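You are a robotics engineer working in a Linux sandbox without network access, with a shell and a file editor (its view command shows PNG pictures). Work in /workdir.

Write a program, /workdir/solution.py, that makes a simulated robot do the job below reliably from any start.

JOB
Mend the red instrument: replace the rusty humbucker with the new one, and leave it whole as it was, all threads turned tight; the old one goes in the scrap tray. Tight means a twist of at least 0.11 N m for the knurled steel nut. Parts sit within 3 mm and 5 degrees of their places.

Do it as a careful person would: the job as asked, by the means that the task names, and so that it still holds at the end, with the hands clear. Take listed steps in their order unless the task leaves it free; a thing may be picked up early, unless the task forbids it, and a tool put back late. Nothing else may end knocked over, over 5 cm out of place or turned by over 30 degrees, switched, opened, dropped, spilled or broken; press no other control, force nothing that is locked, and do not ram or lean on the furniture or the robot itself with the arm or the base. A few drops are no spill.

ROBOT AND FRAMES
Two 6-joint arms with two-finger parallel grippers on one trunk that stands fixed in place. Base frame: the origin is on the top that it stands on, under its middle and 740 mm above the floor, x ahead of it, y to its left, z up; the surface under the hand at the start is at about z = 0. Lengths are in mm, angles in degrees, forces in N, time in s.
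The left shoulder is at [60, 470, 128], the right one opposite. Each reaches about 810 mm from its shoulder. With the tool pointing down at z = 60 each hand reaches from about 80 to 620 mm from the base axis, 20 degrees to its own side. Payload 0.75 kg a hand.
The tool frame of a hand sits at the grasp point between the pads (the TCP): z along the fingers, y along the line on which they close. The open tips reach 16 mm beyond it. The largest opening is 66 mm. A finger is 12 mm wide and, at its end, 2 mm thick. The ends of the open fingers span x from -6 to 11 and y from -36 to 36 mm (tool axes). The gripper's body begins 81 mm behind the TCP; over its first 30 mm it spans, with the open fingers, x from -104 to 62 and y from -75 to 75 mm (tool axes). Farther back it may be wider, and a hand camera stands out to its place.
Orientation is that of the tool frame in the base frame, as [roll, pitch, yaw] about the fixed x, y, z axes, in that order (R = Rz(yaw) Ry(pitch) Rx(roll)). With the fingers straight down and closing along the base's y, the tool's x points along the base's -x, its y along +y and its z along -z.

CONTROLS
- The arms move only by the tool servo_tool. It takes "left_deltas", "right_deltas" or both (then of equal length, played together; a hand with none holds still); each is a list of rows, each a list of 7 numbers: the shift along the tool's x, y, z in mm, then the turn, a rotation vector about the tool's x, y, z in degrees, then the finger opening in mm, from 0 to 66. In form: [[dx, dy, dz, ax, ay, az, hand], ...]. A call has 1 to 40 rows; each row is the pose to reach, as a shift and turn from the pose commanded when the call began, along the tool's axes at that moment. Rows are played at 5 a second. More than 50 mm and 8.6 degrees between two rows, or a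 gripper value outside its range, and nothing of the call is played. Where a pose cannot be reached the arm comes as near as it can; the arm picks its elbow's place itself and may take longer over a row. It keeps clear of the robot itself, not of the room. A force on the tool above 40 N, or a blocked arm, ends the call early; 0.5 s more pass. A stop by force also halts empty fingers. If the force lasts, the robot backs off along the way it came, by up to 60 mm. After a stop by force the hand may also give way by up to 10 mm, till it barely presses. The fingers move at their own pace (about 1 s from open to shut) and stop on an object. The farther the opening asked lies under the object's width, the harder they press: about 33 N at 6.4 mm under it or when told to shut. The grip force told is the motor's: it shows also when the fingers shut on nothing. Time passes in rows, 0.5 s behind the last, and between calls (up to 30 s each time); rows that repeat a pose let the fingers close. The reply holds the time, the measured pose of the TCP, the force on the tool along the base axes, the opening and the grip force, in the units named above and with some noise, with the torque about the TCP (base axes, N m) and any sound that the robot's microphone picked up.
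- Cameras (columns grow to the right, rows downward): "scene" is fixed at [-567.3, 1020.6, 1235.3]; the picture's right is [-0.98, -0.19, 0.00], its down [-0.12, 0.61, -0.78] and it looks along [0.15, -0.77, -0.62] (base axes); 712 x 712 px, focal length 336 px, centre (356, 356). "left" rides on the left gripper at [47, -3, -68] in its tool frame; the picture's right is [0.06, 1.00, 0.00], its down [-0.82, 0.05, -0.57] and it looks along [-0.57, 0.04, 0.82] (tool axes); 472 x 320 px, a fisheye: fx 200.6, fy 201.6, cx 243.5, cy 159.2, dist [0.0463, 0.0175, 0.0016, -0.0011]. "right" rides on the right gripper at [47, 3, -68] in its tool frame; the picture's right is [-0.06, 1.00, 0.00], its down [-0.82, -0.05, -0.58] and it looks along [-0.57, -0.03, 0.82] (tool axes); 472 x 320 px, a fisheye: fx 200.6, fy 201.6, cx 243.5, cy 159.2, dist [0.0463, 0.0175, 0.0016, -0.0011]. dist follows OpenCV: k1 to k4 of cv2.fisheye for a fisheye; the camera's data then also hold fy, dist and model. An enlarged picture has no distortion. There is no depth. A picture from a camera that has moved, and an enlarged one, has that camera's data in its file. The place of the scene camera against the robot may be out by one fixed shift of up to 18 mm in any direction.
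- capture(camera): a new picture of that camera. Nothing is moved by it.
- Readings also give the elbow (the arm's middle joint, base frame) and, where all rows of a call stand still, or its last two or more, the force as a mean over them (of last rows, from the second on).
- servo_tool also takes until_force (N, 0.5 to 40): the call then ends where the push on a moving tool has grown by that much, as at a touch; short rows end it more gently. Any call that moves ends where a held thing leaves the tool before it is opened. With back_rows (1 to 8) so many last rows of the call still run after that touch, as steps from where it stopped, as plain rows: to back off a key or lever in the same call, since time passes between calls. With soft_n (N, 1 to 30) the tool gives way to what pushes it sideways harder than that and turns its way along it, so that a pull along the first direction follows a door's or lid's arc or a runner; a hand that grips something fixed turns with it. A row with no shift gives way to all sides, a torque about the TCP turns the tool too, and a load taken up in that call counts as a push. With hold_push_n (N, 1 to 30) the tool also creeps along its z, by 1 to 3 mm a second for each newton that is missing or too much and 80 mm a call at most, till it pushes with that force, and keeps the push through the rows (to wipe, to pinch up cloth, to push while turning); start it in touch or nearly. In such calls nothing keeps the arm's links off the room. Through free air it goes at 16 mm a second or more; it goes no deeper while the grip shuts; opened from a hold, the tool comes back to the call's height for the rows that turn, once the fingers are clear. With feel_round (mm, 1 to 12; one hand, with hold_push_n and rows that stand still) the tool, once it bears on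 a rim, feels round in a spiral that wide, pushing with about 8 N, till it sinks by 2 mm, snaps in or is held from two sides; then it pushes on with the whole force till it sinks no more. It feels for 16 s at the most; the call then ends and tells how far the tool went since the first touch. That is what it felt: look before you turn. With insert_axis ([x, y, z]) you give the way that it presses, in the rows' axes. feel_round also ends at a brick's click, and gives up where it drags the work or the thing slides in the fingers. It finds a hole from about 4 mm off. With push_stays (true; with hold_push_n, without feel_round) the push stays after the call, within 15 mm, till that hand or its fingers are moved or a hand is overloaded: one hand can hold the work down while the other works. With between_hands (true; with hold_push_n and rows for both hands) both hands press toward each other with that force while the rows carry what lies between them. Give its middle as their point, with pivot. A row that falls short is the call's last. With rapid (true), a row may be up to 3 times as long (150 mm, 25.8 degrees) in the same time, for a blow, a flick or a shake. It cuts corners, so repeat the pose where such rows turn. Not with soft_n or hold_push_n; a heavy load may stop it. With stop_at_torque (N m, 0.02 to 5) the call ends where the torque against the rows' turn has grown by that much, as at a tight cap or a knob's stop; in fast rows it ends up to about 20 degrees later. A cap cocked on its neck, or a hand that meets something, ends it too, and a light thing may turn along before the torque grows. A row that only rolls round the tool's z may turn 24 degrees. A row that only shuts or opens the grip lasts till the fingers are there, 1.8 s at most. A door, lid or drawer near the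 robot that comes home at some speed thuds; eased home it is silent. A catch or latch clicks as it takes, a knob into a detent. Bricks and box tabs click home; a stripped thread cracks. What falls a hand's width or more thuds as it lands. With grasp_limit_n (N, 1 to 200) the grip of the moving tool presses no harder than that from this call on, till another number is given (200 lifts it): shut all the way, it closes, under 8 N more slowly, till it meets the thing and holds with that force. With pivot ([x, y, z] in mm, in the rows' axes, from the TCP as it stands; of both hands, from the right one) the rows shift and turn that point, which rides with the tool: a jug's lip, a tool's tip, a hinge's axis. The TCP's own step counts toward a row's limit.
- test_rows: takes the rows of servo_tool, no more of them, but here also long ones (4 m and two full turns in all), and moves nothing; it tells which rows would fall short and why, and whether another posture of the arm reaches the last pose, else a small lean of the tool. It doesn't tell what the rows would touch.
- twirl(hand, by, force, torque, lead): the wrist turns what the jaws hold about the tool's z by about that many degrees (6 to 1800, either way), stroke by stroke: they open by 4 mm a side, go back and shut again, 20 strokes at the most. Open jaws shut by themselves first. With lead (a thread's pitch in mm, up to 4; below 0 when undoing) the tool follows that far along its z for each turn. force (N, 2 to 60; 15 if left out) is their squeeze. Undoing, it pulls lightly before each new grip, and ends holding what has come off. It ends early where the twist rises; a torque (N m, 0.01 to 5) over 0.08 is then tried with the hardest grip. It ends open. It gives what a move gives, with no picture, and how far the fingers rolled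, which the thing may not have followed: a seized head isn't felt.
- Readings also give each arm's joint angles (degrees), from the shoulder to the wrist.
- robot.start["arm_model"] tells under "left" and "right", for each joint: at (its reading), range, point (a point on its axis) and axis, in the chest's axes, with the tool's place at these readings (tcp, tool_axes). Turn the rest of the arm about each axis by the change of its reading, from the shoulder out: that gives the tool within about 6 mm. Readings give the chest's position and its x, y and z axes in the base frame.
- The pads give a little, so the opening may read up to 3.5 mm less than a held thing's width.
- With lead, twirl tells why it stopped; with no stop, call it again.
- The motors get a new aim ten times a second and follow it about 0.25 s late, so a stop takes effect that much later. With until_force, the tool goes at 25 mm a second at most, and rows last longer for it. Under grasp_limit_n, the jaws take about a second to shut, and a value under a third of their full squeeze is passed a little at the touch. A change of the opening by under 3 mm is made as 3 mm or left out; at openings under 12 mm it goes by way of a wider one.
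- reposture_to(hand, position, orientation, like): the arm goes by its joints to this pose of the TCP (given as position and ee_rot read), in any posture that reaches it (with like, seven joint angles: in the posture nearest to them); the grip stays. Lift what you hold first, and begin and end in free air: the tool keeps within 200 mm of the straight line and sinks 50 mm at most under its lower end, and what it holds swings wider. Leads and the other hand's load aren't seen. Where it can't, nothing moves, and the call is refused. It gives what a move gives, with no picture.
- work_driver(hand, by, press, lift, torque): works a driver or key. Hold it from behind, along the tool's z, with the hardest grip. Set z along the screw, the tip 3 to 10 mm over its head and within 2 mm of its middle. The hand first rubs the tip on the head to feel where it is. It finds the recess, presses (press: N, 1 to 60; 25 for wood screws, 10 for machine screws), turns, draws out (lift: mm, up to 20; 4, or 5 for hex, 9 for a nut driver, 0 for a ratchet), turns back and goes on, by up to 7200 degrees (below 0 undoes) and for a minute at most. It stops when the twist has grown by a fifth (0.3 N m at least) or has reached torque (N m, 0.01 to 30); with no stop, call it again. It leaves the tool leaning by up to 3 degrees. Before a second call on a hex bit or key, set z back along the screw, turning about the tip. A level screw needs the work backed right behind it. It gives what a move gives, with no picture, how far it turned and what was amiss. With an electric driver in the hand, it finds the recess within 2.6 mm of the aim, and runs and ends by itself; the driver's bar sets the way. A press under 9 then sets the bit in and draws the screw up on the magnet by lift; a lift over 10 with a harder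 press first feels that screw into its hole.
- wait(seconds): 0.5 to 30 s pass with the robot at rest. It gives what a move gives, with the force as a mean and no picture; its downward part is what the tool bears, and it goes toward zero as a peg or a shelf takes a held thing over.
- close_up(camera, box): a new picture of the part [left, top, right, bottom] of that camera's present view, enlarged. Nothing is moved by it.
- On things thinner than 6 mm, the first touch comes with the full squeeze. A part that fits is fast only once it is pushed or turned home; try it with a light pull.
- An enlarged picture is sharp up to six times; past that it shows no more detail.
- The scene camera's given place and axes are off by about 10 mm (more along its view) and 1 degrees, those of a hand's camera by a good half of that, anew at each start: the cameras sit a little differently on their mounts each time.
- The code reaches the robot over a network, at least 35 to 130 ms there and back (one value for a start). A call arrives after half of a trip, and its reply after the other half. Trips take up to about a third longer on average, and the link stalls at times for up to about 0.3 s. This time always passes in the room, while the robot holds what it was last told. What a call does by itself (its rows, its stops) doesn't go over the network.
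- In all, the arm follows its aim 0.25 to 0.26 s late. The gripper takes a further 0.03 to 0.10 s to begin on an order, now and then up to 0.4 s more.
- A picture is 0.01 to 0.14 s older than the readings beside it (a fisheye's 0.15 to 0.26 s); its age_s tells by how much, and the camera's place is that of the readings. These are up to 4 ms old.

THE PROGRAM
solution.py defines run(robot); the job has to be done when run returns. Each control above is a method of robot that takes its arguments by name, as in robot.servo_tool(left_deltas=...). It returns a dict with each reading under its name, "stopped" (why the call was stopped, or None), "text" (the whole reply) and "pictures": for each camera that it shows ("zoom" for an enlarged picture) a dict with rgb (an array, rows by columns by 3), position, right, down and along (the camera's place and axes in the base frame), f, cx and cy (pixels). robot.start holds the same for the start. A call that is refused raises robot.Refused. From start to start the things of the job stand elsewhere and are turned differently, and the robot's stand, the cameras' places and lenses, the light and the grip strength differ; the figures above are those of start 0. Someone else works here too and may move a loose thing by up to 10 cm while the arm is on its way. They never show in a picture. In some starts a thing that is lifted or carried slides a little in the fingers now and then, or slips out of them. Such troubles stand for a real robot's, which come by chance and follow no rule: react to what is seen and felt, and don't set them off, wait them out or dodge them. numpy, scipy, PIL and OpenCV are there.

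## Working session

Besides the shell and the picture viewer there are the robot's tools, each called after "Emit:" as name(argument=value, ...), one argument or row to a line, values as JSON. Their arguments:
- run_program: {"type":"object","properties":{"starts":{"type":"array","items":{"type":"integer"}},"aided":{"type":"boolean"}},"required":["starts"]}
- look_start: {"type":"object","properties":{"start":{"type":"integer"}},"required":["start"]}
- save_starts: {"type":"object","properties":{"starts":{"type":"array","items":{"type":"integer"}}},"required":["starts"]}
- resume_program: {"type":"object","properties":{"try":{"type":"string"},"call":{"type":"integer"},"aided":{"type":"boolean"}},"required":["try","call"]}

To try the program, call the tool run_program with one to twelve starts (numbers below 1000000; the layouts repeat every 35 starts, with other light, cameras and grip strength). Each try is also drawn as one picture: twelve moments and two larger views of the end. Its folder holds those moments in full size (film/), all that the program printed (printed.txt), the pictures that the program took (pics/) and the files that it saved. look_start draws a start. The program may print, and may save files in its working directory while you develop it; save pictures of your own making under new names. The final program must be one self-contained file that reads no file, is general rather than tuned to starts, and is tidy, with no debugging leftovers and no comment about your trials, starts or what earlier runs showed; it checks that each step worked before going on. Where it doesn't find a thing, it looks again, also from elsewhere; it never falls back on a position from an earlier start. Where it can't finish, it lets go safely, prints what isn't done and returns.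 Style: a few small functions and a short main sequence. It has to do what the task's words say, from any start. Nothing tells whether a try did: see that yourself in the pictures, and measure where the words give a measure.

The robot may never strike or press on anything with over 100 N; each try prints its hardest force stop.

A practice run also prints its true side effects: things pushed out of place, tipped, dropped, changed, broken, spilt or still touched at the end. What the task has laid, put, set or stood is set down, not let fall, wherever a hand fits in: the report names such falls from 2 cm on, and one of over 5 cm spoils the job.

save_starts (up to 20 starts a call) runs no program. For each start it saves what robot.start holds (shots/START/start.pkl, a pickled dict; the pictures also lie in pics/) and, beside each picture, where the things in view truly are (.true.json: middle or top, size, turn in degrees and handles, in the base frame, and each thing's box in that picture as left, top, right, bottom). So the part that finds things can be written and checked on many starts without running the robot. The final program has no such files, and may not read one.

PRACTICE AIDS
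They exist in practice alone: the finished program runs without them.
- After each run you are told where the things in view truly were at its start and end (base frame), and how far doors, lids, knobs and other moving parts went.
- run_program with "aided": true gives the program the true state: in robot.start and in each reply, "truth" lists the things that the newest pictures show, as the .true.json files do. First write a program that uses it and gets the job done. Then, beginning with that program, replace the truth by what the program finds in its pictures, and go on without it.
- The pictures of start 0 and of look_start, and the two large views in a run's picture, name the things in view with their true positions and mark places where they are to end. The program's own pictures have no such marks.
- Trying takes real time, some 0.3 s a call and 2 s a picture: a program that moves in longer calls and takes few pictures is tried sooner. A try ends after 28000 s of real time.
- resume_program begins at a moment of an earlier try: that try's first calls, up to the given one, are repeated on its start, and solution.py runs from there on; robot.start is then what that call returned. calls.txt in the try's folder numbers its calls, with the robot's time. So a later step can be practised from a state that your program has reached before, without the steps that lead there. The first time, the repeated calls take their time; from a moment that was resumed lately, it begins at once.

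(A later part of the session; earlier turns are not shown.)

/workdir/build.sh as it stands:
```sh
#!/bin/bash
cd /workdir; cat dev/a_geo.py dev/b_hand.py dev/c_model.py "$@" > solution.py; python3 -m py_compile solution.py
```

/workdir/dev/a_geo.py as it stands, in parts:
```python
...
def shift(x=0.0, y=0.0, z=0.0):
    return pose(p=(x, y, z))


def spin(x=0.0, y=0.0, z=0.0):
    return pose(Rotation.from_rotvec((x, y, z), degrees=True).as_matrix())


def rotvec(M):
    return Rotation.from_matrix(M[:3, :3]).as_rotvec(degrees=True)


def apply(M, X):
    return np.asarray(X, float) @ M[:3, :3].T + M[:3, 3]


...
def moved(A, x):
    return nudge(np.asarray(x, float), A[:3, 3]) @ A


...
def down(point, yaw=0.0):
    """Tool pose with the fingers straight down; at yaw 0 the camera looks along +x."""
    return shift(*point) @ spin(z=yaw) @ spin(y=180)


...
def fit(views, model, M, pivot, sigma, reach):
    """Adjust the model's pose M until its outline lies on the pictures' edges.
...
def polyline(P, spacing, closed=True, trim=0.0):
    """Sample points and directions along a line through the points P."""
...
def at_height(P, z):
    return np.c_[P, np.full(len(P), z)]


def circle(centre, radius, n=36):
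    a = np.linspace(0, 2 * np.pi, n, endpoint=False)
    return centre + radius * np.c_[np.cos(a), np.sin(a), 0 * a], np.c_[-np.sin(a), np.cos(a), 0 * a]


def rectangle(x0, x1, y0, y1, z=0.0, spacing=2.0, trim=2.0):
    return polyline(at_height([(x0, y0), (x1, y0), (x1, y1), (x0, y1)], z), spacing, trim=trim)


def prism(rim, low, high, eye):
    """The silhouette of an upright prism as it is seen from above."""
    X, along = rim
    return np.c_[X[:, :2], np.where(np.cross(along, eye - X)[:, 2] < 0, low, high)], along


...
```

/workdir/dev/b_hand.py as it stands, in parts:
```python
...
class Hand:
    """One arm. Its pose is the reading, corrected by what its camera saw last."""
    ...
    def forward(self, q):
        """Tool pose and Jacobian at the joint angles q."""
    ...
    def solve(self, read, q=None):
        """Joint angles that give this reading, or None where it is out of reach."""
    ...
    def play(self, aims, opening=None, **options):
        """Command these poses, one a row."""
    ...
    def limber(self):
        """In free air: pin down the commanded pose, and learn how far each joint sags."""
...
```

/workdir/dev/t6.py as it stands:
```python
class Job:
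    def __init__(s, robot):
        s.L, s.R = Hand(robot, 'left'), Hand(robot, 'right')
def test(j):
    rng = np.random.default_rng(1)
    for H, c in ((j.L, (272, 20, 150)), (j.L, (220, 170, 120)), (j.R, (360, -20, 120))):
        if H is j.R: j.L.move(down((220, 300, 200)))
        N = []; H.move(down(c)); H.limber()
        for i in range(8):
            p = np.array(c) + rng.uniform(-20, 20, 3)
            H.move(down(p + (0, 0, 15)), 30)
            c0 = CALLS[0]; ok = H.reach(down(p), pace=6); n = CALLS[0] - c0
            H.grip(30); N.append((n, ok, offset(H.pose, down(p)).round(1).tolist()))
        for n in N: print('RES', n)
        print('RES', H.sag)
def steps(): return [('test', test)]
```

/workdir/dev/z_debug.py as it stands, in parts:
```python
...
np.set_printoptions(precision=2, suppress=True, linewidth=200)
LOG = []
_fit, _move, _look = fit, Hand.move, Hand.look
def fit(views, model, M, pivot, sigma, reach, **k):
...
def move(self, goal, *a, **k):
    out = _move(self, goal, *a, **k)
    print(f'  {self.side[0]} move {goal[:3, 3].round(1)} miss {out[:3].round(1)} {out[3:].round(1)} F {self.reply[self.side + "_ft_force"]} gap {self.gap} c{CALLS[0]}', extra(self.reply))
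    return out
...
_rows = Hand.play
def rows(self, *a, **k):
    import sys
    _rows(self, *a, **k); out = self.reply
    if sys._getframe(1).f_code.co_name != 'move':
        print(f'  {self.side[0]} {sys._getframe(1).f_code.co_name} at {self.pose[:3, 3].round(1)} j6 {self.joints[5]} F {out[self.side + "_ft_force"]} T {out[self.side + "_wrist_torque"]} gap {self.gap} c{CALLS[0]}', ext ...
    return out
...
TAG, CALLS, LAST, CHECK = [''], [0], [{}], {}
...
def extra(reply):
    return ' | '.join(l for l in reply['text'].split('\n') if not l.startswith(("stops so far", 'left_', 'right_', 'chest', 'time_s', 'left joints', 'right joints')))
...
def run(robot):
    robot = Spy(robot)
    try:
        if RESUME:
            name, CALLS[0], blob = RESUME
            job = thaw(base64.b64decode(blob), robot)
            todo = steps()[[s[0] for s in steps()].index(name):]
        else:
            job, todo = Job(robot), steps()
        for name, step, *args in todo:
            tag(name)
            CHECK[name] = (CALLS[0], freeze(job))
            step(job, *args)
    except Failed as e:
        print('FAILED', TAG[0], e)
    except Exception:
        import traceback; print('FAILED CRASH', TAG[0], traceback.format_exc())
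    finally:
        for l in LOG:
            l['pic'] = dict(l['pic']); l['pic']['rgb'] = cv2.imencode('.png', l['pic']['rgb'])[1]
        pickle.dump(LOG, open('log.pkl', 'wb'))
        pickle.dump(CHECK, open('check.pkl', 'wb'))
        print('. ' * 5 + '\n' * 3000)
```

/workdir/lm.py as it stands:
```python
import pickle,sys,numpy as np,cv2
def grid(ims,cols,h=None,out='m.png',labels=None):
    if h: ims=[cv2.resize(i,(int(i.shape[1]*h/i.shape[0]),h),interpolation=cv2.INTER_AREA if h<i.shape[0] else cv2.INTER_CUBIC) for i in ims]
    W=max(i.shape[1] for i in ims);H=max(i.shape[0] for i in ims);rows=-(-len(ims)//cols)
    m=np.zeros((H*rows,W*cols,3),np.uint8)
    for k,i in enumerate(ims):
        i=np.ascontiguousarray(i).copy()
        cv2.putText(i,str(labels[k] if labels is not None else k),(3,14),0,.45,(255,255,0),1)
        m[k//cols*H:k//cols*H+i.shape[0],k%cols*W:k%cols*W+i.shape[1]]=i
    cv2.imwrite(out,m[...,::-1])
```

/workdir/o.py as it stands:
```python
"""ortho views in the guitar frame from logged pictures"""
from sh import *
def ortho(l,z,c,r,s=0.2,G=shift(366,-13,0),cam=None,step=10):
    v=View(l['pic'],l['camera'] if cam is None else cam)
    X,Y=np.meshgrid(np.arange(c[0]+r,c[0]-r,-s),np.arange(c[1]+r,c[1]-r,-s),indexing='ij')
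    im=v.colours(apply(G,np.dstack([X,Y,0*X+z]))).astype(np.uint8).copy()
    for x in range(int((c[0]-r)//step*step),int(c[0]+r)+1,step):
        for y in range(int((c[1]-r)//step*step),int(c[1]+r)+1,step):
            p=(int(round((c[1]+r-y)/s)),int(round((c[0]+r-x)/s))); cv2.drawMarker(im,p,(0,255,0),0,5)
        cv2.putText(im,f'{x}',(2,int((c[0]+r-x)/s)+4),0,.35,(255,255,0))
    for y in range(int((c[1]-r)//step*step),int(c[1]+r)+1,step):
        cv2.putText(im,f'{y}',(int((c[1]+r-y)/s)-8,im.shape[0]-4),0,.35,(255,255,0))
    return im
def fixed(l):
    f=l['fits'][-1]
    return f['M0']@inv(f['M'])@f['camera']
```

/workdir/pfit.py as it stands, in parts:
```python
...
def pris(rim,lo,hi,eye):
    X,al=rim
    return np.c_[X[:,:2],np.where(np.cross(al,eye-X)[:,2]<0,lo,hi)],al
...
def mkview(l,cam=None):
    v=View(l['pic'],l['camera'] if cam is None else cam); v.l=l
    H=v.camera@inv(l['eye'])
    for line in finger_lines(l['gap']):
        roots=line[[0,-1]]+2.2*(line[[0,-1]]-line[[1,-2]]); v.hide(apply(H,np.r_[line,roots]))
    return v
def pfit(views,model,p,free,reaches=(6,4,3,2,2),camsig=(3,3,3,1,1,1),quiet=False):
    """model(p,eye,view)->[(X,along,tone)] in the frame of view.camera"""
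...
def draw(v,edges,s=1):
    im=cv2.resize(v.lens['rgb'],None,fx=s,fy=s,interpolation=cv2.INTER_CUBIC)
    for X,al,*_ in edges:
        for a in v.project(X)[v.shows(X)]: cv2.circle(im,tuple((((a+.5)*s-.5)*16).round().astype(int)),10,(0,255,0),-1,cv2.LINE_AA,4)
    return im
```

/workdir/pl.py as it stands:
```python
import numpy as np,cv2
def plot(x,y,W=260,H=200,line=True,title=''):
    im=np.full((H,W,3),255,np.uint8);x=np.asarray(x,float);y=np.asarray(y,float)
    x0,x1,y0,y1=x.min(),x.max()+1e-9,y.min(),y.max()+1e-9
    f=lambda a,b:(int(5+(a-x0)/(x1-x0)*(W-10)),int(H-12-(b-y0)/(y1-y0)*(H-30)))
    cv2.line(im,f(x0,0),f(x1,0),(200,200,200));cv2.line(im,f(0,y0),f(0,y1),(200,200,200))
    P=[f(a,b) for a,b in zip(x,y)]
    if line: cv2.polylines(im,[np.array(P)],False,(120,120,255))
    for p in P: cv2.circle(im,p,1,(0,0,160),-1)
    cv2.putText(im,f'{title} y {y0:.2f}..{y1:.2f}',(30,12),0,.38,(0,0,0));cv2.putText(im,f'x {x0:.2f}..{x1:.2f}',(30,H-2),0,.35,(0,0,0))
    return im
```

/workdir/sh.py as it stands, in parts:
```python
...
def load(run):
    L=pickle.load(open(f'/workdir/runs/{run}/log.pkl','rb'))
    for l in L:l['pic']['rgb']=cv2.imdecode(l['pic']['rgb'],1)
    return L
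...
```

View /workdir/m.png

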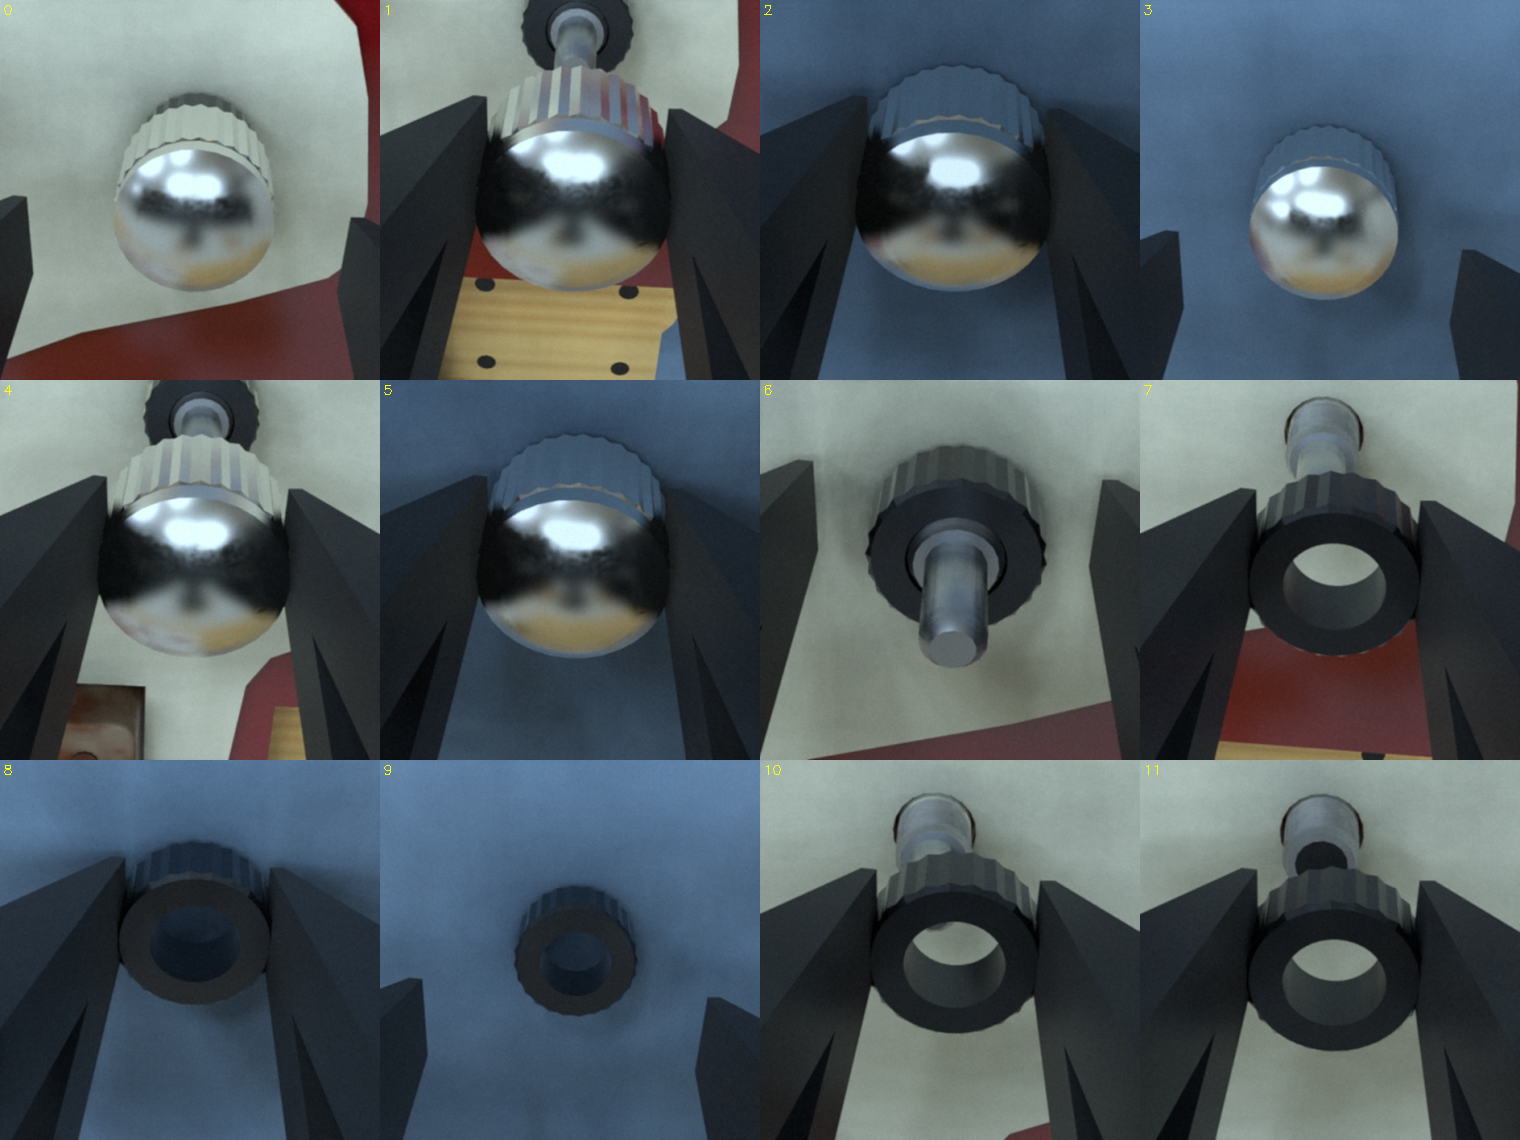

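```bash
cd /workdir && cp dev/c_model.py dev/c_model_old.py && cat > dev/c_model.py <<'EOF'


# ---------------------------------------------------------------- shapes of the instrument and its parts
# The instrument's frame has its origin on the bench under the humbucker, x toward
# the thumb rest and y toward the neck pocket. A loose part's origin is under its middle.

BODY_TOP, PLATE_TOP, BUSH_TOP, SHAFT_TOP = 50.0, 52.0, 61.0, 73.2
PLATE = at_height([
    (94.0, -25.0), (94.9, -21.0), (94.4, -9.2), (91.9, 12.4), (89.5, 24.1), (87.2, 27.5), (80.0, 31.0),
    (66.7, 34.9), (55.1, 37.3), (45.3, 37.9), (-13.9, 38.1), (-37.5, 40.2), (-44.5, 44.1), (-52.8, 60.0),
    (-60.9, 86.4), (-66.9, 101.0), (-71.1, 105.1), (-80.9, 105.5), (-96.4, 102.8), (-107.6, 99.2),
    (-111.8, 95.2), (-117.2, 80.4), (-122.8, 59.4), (-126.3, 44.0), (-127.4, 34.3), (-127.4, 14.5),
    (-126.6, -15.0), (-125.6, -30.8), (-124.0, -36.5), (-119.5, -40.4), (-110.2, -43.7), (-100.4, -45.4),
    (-88.6, -45.8), (15.9, -46.2), (55.4, -45.6), (67.1, -44.5), (78.2, -40.0), (88.9, -31.2)], PLATE_TOP)
POSTS = np.array([(-89.0, 78.0), (-96.0, 28.0), (-100.0, -20.0)])
PLATE_EDGES = (*polyline(PLATE, 2.0), cream_tone)


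def plate_model(eye, view):
    return [PLATE_EDGES]


def body_model(eye, view):
    return [(*prism(rectangle(-44.1, 44.7, -119.9, -74.1), BODY_TOP, 53.6, eye), on_red_tone),
            (*prism(rectangle(-39.7, 39.4, -177.5, -138.5), BODY_TOP, 53.8, eye), on_red_tone),
            (*polyline(at_height([(-30.1, 100), (-30.1, 46.5), (10, 46.5)], BODY_TOP), 2, False, 2), on_red_tone)]
EOF
cat > p5.py <<'EOF'
from pfit import *
A=load('025_start3');B=load('026_start3')
def far(c,eye,sign=1):
    X,al=c;k=sign*np.cross(al,eye-X)[:,2]>0;return X[k],al[k]
def nut(p,eye,c):
    c=np.array(c,float);e=eye
    E=[(*circle(c+(0,0,p['nh']),p['nb'],30),any_tone),(*circle(c+(0,0,p['nh']),p['no'],40),any_tone)]
    X,al=pris(circle(c,p['nf'],60),c[2]+p['nl'],-1e3,eye);k=X[:,2]>0
    return E+[(X[k],al[k],any_tone)]
def knob(p,eye,c):
    c=np.array(c,float)
    E=[(*far(circle(c+(0,0,p['kh']),p['kr'],60),eye,-1),any_tone),(*far(circle(c+(0,0,p['kh2']),p['kr2'],60),eye),any_tone)]
    X,al=pris(circle(c,p['kf'],60),c[2]+p['kl'],-1e3,eye);k=X[:,2]>0
    return E+[(X[k],al[k],any_tone)]
def model(p,eye,v):
    E=[PLATE_EDGES]+body_model(eye,v)
    for k,post in enumerate(POSTS):
        if k in v.knobs: E+=knob(p,eye,(*post,62))
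        elif k in v.nuts: E+=nut(p,eye,(*post,52))
        if k not in v.knobs:
            E+=[(*circle((*post,73.2),2,16),any_tone) if k<2 else (*circle((*post,61),2.95,16),shade_tone)]
    return E
T=shift(366-.64,-13+.42,0)
V=[]
def add(l,knobs,nuts):
    v=mkview(l,inv(T)@(fixed(l) if l['fits'] else l['camera']));v.knobs,v.nuts=knobs,nuts;V.append(v)
if __name__=='__main__':
  for i in (4,5,6,7): add(A[i],(0,1),(2,))
  for i in (11,12,13): add(A[i],(1,),(0,2))
  for k in range(3):
    for i in range(4): add(B[9*k+i],(),tuple(range(k,3)))
  p=dict(nh=8,nb=4.95,no=8.2,nf=8.5,nl=0.3,kh=14,kr=9.8,kh2=14,kr2=9.8,kf=10.2,kl=0.2)
  p=pfit(V,model,p,list(p),reaches=(12,8,6,4,3,3),camsig=(1,1,1,.3,.3,.3))
  grid([draw(V[i],model(p,V[i].camera[:3,3],V[i])) for i in (3,6,9,10,14,18)],3,472)
EOF
rm -f m.png; time python3 p5.py
```

```text
Traceback (most recent call last):
  File "/workdir/p5.py", line 33, in <module>
    p=pfit(V,model,p,list(p),reaches=(12,8,6,4,3,3),camsig=(1,1,1,.3,.3,.3))
  File "/workdir/pfit.py", line 47, in pfit
    Jp=[[(a-b)/.01 for a,b in zip(res({**p,k:p[k]+.01},cams),r0)] for k in free]
                                  ~~~^^^^^^^^^^^^^^^^^^^^^^^
  File "/workdir/pfit.py", line 43, in res
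    out.append(((pixels(v.lens,apply(inv(c),X))-t)*nr).sum(1)*w)
                 ~~~~~~~~~~~~~~~~~~~~~~~~~~~~~~^~
ValueError: operands could not be broadcast together with shapes (954,2) (955,2) 

real	0m0.928s
user	0m1.010s
sys	0m0.094s
```

View /workdir/m.png

```text
The path /workdir/m.png does not exist. Please provide a valid path.
```

```bash
cd /workdir && python3 - <<'EOF'
s=open('p5.py').read()
a=s.index('def far');b=s.index('def model')
s=s[:a]+'''def arc(c,r,eye,sign,n=60):
    X,al=circle(c,r,n);d=(eye-c)[:2];k=sign*(al[:,[1,0]]*(1,-1))@d>sign*9+.1*norm(d);return X[k],al[k]
def nut(p,eye,c):
    c=np.array(c,float)
    return [(*circle(c+(0,0,p['nh']),p['nb'],30),any_tone),(*circle(c+(0,0,p['nh']),p['no'],40),any_tone),(*arc(c+(0,0,p['nl']),p['nf'],eye,1),any_tone)]
def knob(p,eye,c):
    c=np.array(c,float)
    return [(*arc(c+(0,0,p['kh']),p['kr'],eye,1),any_tone),(*arc(c+(0,0,p['kh2']),p['kr2'],eye,-1),any_tone),(*arc(c+(0,0,p['kl']),p['kf'],eye,1),any_tone)]
'''+s[b:]
open('p5.py','w').write(s)
EOF
rm -f m.png; time python3 p5.py
```

```text
med [0.24 0.22 0.27 0.28 0.22 0.22 0.18 0.27 0.29 0.67 0.56 0.2  0.22 1.15 0.68 0.13 0.16 0.99 1.15]
n [621, 520, 484, 129, 543, 536, 78, 559, 384, 121, 123, 477, 444, 96, 102, 361, 276, 111, 77]
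nh=7.30(0.02) nb=4.63(0.01) no=8.56(0.01) nf=8.56(0.02) nl=0.34(0.04) kh=14.46(0.07) kr=10.13(0.02) kh2=14.52(0.05) kr2=10.13(0.02) kf=10.35(0.02) kl=-0.06(0.09)
real	0m7.710s
user	0m7.821s
sys	0m0.071s
```

View /workdir/m.png

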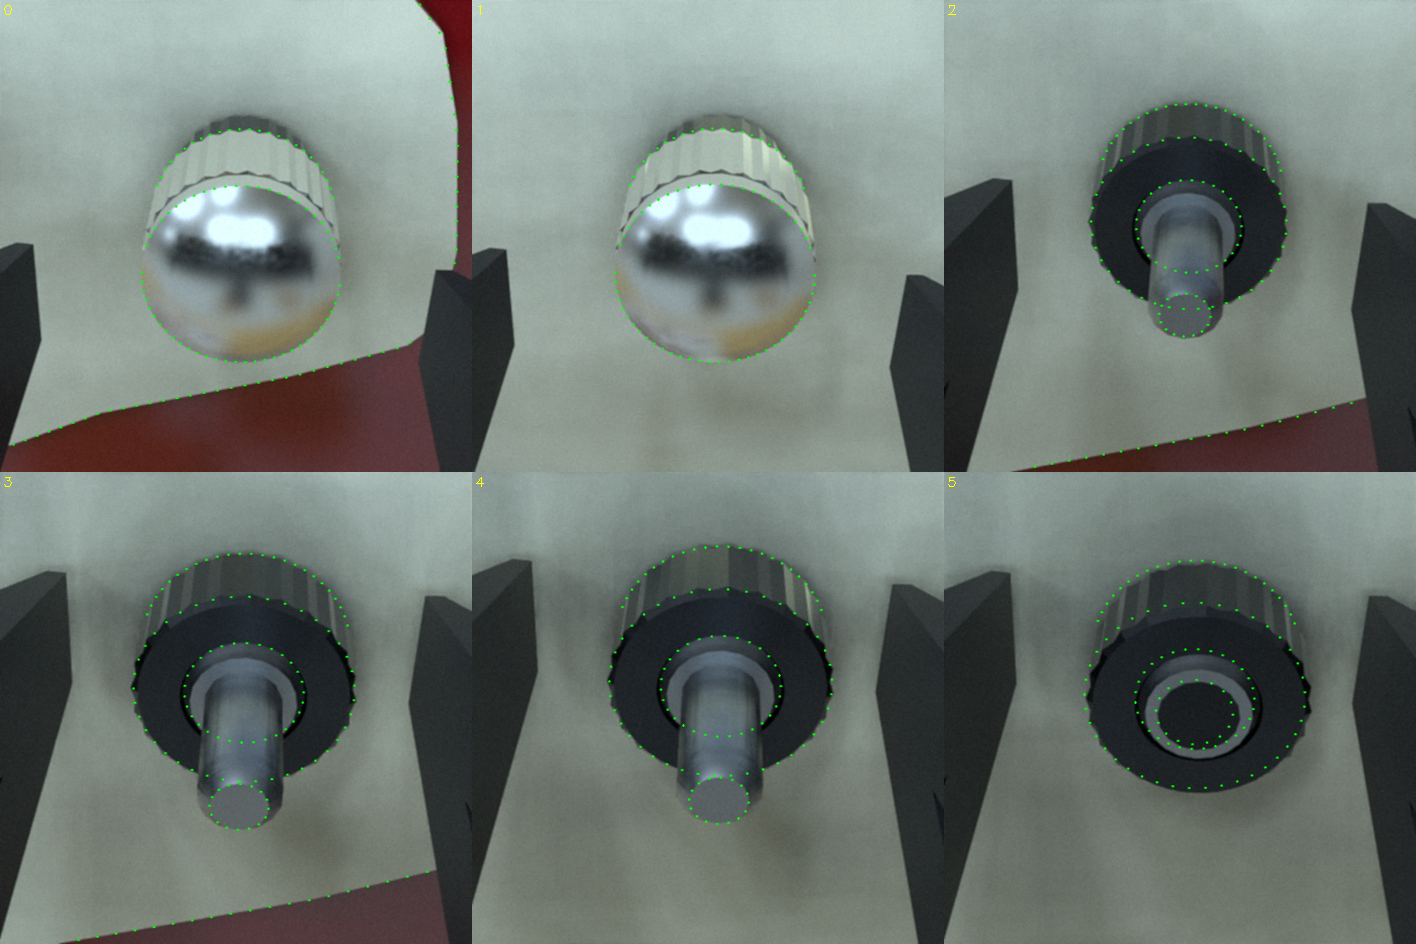

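```bash
cd /workdir && cat > p6.py <<'EOF'
from p5 import *
def model(p,eye,v):
    c=np.zeros(3)
    X,al=circle(c+(0,0,p['bl']),p['nb'],40);d=eye[:2]/norm(eye[:2]);k=-(al[:,[1,0]]*(1,-1))@d>.6
    return [(*circle(c+(0,0,8),p['nb'],40),any_tone),(*circle(c+(0,0,8),p['no'],60),any_tone),(*arc(c+(0,0,p['nl']),8.56,eye,1),any_tone),(X[k],al[k],any_tone)]
p=dict(nb=4.95,no=8.1,nl=.34,bl=0)
V=[]
for i in (4,13,22,7,16,25):
    l=B[i];v=mkview(l);H=l['pose'];M=H@shift(0,0,19)@spin(y=180)
    m=lambda e,w:model(p,e,w)
    M,sh=fit([v],m,M,apply(M,(0,0,4)),(2,1,3,3,3,.01),50)
    print(i,sh,(inv(H)@M)[:3,3],rotvec(inv(H)@M@spin(y=180)))
    v.camera=inv(M)@v.camera;V.append(v)
p=pfit(V,model,p,['nb','no','bl'],reaches=(6,4,3,3),camsig=(3,3,3,2,2,2))
grid([draw(v,model(p,v.camera[:3,3],v)) for v in V],3,400)
EOF
rm -f m.png; time python3 p6.py
```

```text
4 0.8803418803418803 [ 0.72  0.1  18.82] [-0.18  0.26  0.  ]
13 0.8916666666666667 [ 0.25 -0.   19.73] [ 0.54 -0.46 -0.01]
22 0.8793103448275862 [-0.41  0.03 17.67] [ 0.86 -0.25 -0.  ]
7 0.7586206896551724 [ 0.91  0.01 18.57] [ 0.93  0.6  -0.  ]
16 0.8157894736842105 [ 0.29  0.04 19.74] [ 0.25  0.91 -0.  ]
25 0.8596491228070176 [-0.4   0.14 17.65] [-0.19  1.11 -0.  ]
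med [0.16 0.12 0.12 0.23 0.19 0.21]
n [116, 117, 114, 105, 108, 109]
nb=4.98(0.01) no=8.22(0.01) bl=0.05(0.02)
real	0m0.918s
user	0m1.079s
sys	0m0.048s
```

View /workdir/m.png

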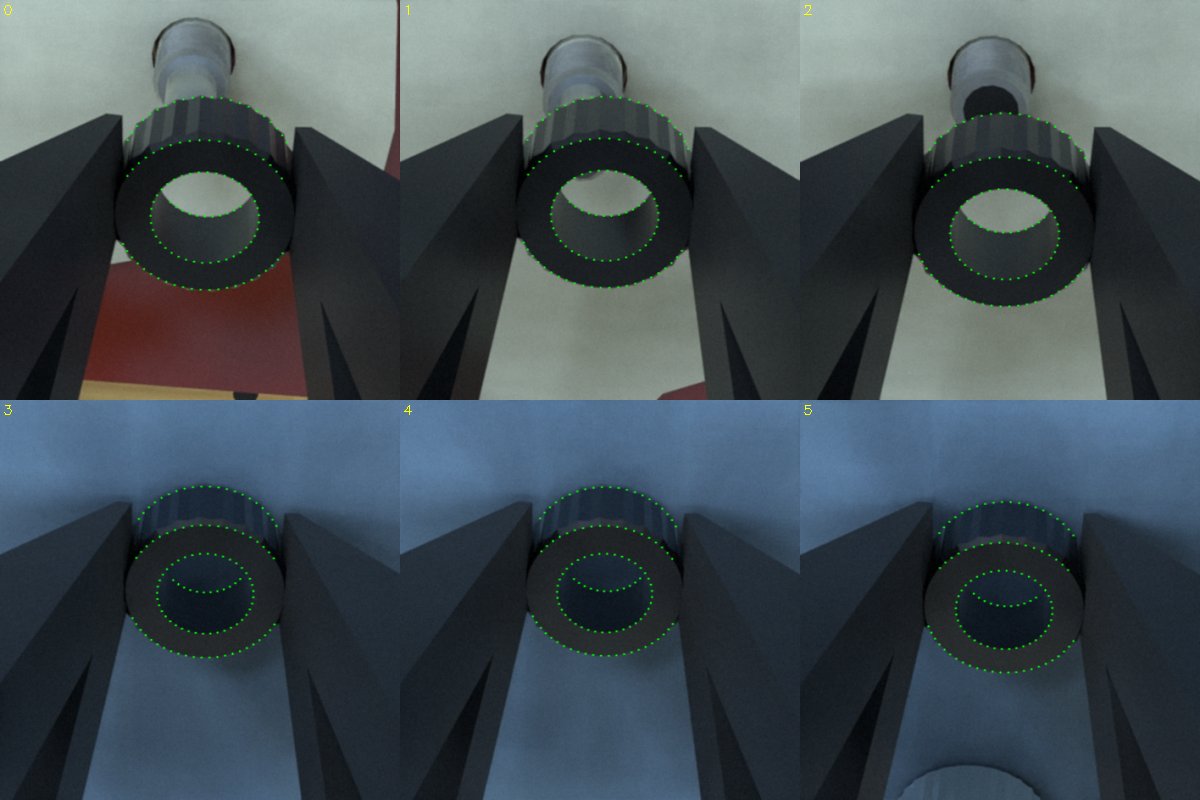

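```bash
cd /workdir
python3 - <<'EOF'
s=open('/workdir/dev/z_debug.py').read()
s=s.replace("    _rows(self, *a, **k); out = self.reply\n","    _rows(self, *a, **k); out = self.reply\n    MOVES.append(dict(side=self.side, aim=self.aim, read=self.read, q=self.solve(self.read), qa=self.solve(self.aim), J=self.forward(self.joints)[1], F=out[self.side + '_ft_force'], T=out[self.side + '_wrist_torque'], by=sys._getframe(1).f_code.co_name, tag=TAG[0], text=extra(out)))\n")
s=s.replace("LOG = []\n","LOG, MOVES = [], []\n").replace("        pickle.dump(CHECK,","        pickle.dump(MOVES, open('moves.pkl', 'wb'))\n        pickle.dump(CHECK,")
s=s.replace("print('FAILED', TAG[0], e)","print('FAILED', TAG[0], e, '||', extra(LAST[0]))")
open('/workdir/dev/z_debug.py','w').write(s)
open('/workdir/dev/t6.py','w').write('''
class Job:
    def __init__(s, robot):
        s.L, s.R = Hand(robot, 'left'), Hand(robot, 'right')
def go(j):
    rng = np.random.default_rng(1)
    for H, spots in ((j.R, [(300, -300, 200), (366, -60, 170), (300, -300, 250)]), (j.L, [(280, 30, 150), (220, 180, 120)])):
        for p in spots:
            H.move(down(p)); H.limber()
            for i in range(16):
                H.play([moved(H.aim, rng.normal(size=6) * (2, 2, 4, .4, .4, .4))] * (2 if i % 2 else 4))
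def steps():
    return [('go', go)]
''')
EOF
./build.sh dev/t6.py dev/z_debug.py
```

```text
(no output)
```

Emit:
run_program(
  starts=[0,2],
)

```text
start 0: the program ran to its end; ended at 147 s after 110 calls; force stops 0; side effects: none; picture: runs/030_start0/film.png
truly, at the start (base frame, mm): new humbucker middle [169.0, -265.0, 14.0], turned 145.0 degrees; scratch plate middle [349.0, 17.0, 58.0], turned -90.0 degrees; knurled steel nut middle [277.0, 65.0, 56.0], turned -90.0 degrees; dome knob middle [277.0, 65.0, 71.0], turned -90.0 degrees; rusty humbucker middle [366.0, -13.0, 50.0], turned -90.0 degrees; scrap tray top [319.0, -349.0, 4.0], turned -81.0 degrees; bass neck middle [415.0, 566.0, 13.0], turned -90.0 degrees; scrap tray middle [319.0, -349.0, 15.0], turned -81.0 degrees; bass tuner middle [204.0, 440.0, 28.0], turned -88.0 degrees; bass tuner middle [201.0, 555.0, 28.0], turned -94.0 degrees; bass tuner middle [202.0, 325.0, 28.0], turned -92.0 degrees; folded teal t-shirt middle [324.0, -648.0, 31.0], turned -89.0 degrees; folded teal t-shirt middle [327.0, -644.0, 10.0], turned -91.0 degrees; bass tuner middle [204.0, 670.0, 28.0], turned -87.0 degrees; leaflet middle [606.0, 757.0, 133.0], turned -90.0 degrees; leaflet middle [616.0, -102.0, 133.0], turned -93.0 degrees
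truly, at the end (base frame, mm): new humbucker middle [169.0, -265.0, 14.0], turned 145.0 degrees; scratch plate middle [349.0, 17.0, 58.0], turned -90.0 degrees; knurled steel nut middle [277.0, 65.0, 56.0], turned -90.0 degrees; knurled steel nut middle [266.0, -33.0, 56.0], turned -90.0 degrees; dome knob middle [277.0, 65.0, 71.0], turned -90.0 degrees; rusty humbucker middle [366.0, -13.0, 50.0], turned -90.0 degrees; scrap tray top [319.0, -349.0, 4.0], turned -81.0 degrees; bass tuner middle [202.0, 325.0, 28.0], turned -92.0 degrees; scrap tray middle [319.0, -349.0, 15.0], turned -81.0 degrees; bass tuner middle [204.0, 440.0, 28.0], turned -88.0 degrees; folded teal t-shirt middle [324.0, -648.0, 31.0], turned -89.0 degrees; folded teal t-shirt middle [327.0, -644.0, 10.0], turned -91.0 degrees; leaflet middle [616.0, -102.0, 133.0], turned -93.0 degrees; bass tuner middle [201.0, 555.0, 28.0], turned -94.0 degrees; bass neck middle [415.0, 566.0, 13.0], turned -90.0 degrees

start 2: the program ran to its end; ended at 138 s after 110 calls; force stops 0; side effects: none; picture: runs/030_start2/film.png
truly, at the start (base frame, mm): new humbucker middle [267.0, -391.0, 14.0], turned -76.0 degrees; scratch plate middle [349.0, 17.0, 58.0], turned -90.0 degrees; knurled steel nut middle [277.0, 65.0, 56.0], turned -90.0 degrees; knurled steel nut middle [270.0, 15.0, 56.0], turned -90.0 degrees; knurled steel nut middle [266.0, -33.0, 56.0], turned -90.0 degrees; dome knob middle [277.0, 65.0, 71.0], turned -90.0 degrees; dome knob middle [270.0, 15.0, 71.0], turned -90.0 degrees; rusty humbucker middle [366.0, -13.0, 50.0], turned -90.0 degrees; scrap tray top [433.0, -359.0, 4.0], turned -101.0 degrees; bass neck middle [415.0, 566.0, 13.0],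 turned -90.0 degrees; scrap tray middle [433.0, -359.0, 15.0], turned -101.0 degrees; bass tuner middle [204.0, 440.0, 28.0], turned -88.0 degrees; bass tuner middle [201.0, 555.0, 28.0], turned -94.0 degrees; bass tuner middle [202.0, 325.0, 28.0], turned -92.0 degrees; leaflet middle [630.0, -209.0, 133.0], turned -90.0 degrees; folded teal t-shirt middle [324.0, -648.0, 31.0], turned -89.0 degrees
truly, at the end (base frame, mm): new humbucker middle [267.0, -391.0, 14.0], turned -76.0 degrees; scratch plate middle [349.0, 17.0, 58.0], turned -90.0 degrees; knurled steel nut middle [270.0, 15.0, 56.0], turned -90.0 degrees; knurled steel nut middle [266.0, -33.0, 56.0], turned -90.0 degrees; dome knob middle [270.0, 15.0, 71.0], turned -90.0 degrees; rusty humbucker middle [366.0, -13.0, 50.0], turned -90.0 degrees; scrap tray top [433.0, -359.0, 4.0], turned -101.0 degrees; bass tuner middle [202.0, 325.0, 28.0], turned -92.0 degrees; scrap tray middle [433.0, -359.0, 15.0], turned -101.0 degrees; bass tuner middle [204.0, 440.0, 28.0], turned -88.0 degrees; leaflet middle [630.0, -209.0, 133.0], turned -90.0 degrees; folded teal t-shirt middle [324.0, -648.0, 31.0], turned -89.0 degrees; folded teal t-shirt middle [327.0, -644.0, 10.0], turned -91.0 degrees; bass tuner middle [201.0, 555.0, 28.0], turned -94.0 degrees; bass neck middle [415.0, 566.0, 13.0], turned -90.0 degrees
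```

```bash
cd /workdir && cat > s1.py <<'EOF'
import pickle,numpy as np
from pl import plot
from lm import grid
np.set_printoptions(precision=3,suppress=True,linewidth=200)
ims=[]
for r in ('030_start0','030_start2'):
  M=pickle.load(open(f'runs/{r}/moves.pkl','rb'))
  for side in ('left','right'):
    m=[x for x in M if x['side']==side and x['by']=='go']
    lag=np.array([x['qa']-x['q'] for x in m])
    tau=np.array([np.degrees(x['J'][:3].T/1000)@x['F']+x['J'][3:].T@x['T'] for x in m])
    out=[]
    for k in range(6):
        A=np.c_[tau[:,k],np.kron(np.eye(len(m)//16),np.ones((16,1)))];c=np.linalg.lstsq(A,lag[:,k],rcond=None)[0]
        out.append((c[0],(A@c-lag[:,k]).std(),lag[:,k].std(),c[1],c[2]))
        if r=='030_start0' : ims.append(plot(tau[:,k],lag[:,k],line=False,title=f'{side}{k}'))
    print(r,side);print(np.array(out).T)
grid(ims,6)
EOF
rm -f m.png; python3 s1.py
```

```text
030_start0 left
[[-0.033 -0.041 -0.293  0.089  0.188  0.243]
 [ 0.115  0.49   0.224  0.185  0.257  0.21 ]
 [ 0.117  0.624  0.43   0.192  0.307  0.223]
 [-0.003 -1.173 -0.69  -0.017  0.193 -0.   ]
 [-0.039 -0.399 -0.279  0.083 -0.092 -0.15 ]]
030_start0 right
[[-0.304  0.074 -0.157  0.053  0.036 -2.768]
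 [ 0.195  0.351  0.262  0.163  0.213  0.193]
 [ 0.21   0.452  0.334  0.167  0.218  0.205]
 [ 0.035 -0.587 -0.31   0.01  -0.049  0.003]
 [ 0.002 -1.255 -0.301 -0.028 -0.124  0.008]]
030_start2 left
[[-0.102  0.159 -0.284  0.183  0.109 -2.725]
 [ 0.121  0.477  0.228  0.166  0.254  0.186]
 [ 0.123  0.63   0.444  0.169  0.274  0.203]
 [-0.064 -1.148 -0.509 -0.    -0.007 -0.003]
 [-0.071 -0.374 -0.411  0.061 -0.016 -0.1  ]]
030_start2 right
[[-0.153  0.086 -0.239 -0.199  0.16  -1.561]
 [ 0.127  0.342  0.203  0.155  0.242  0.195]
 [ 0.132  0.399  0.4    0.16   0.27   0.203]
 [ 0.005 -0.552 -0.473  0.005  0.015  0.005]
 [ 0.002 -1.005 -0.459  0.016  0.058 -0.043]]
```

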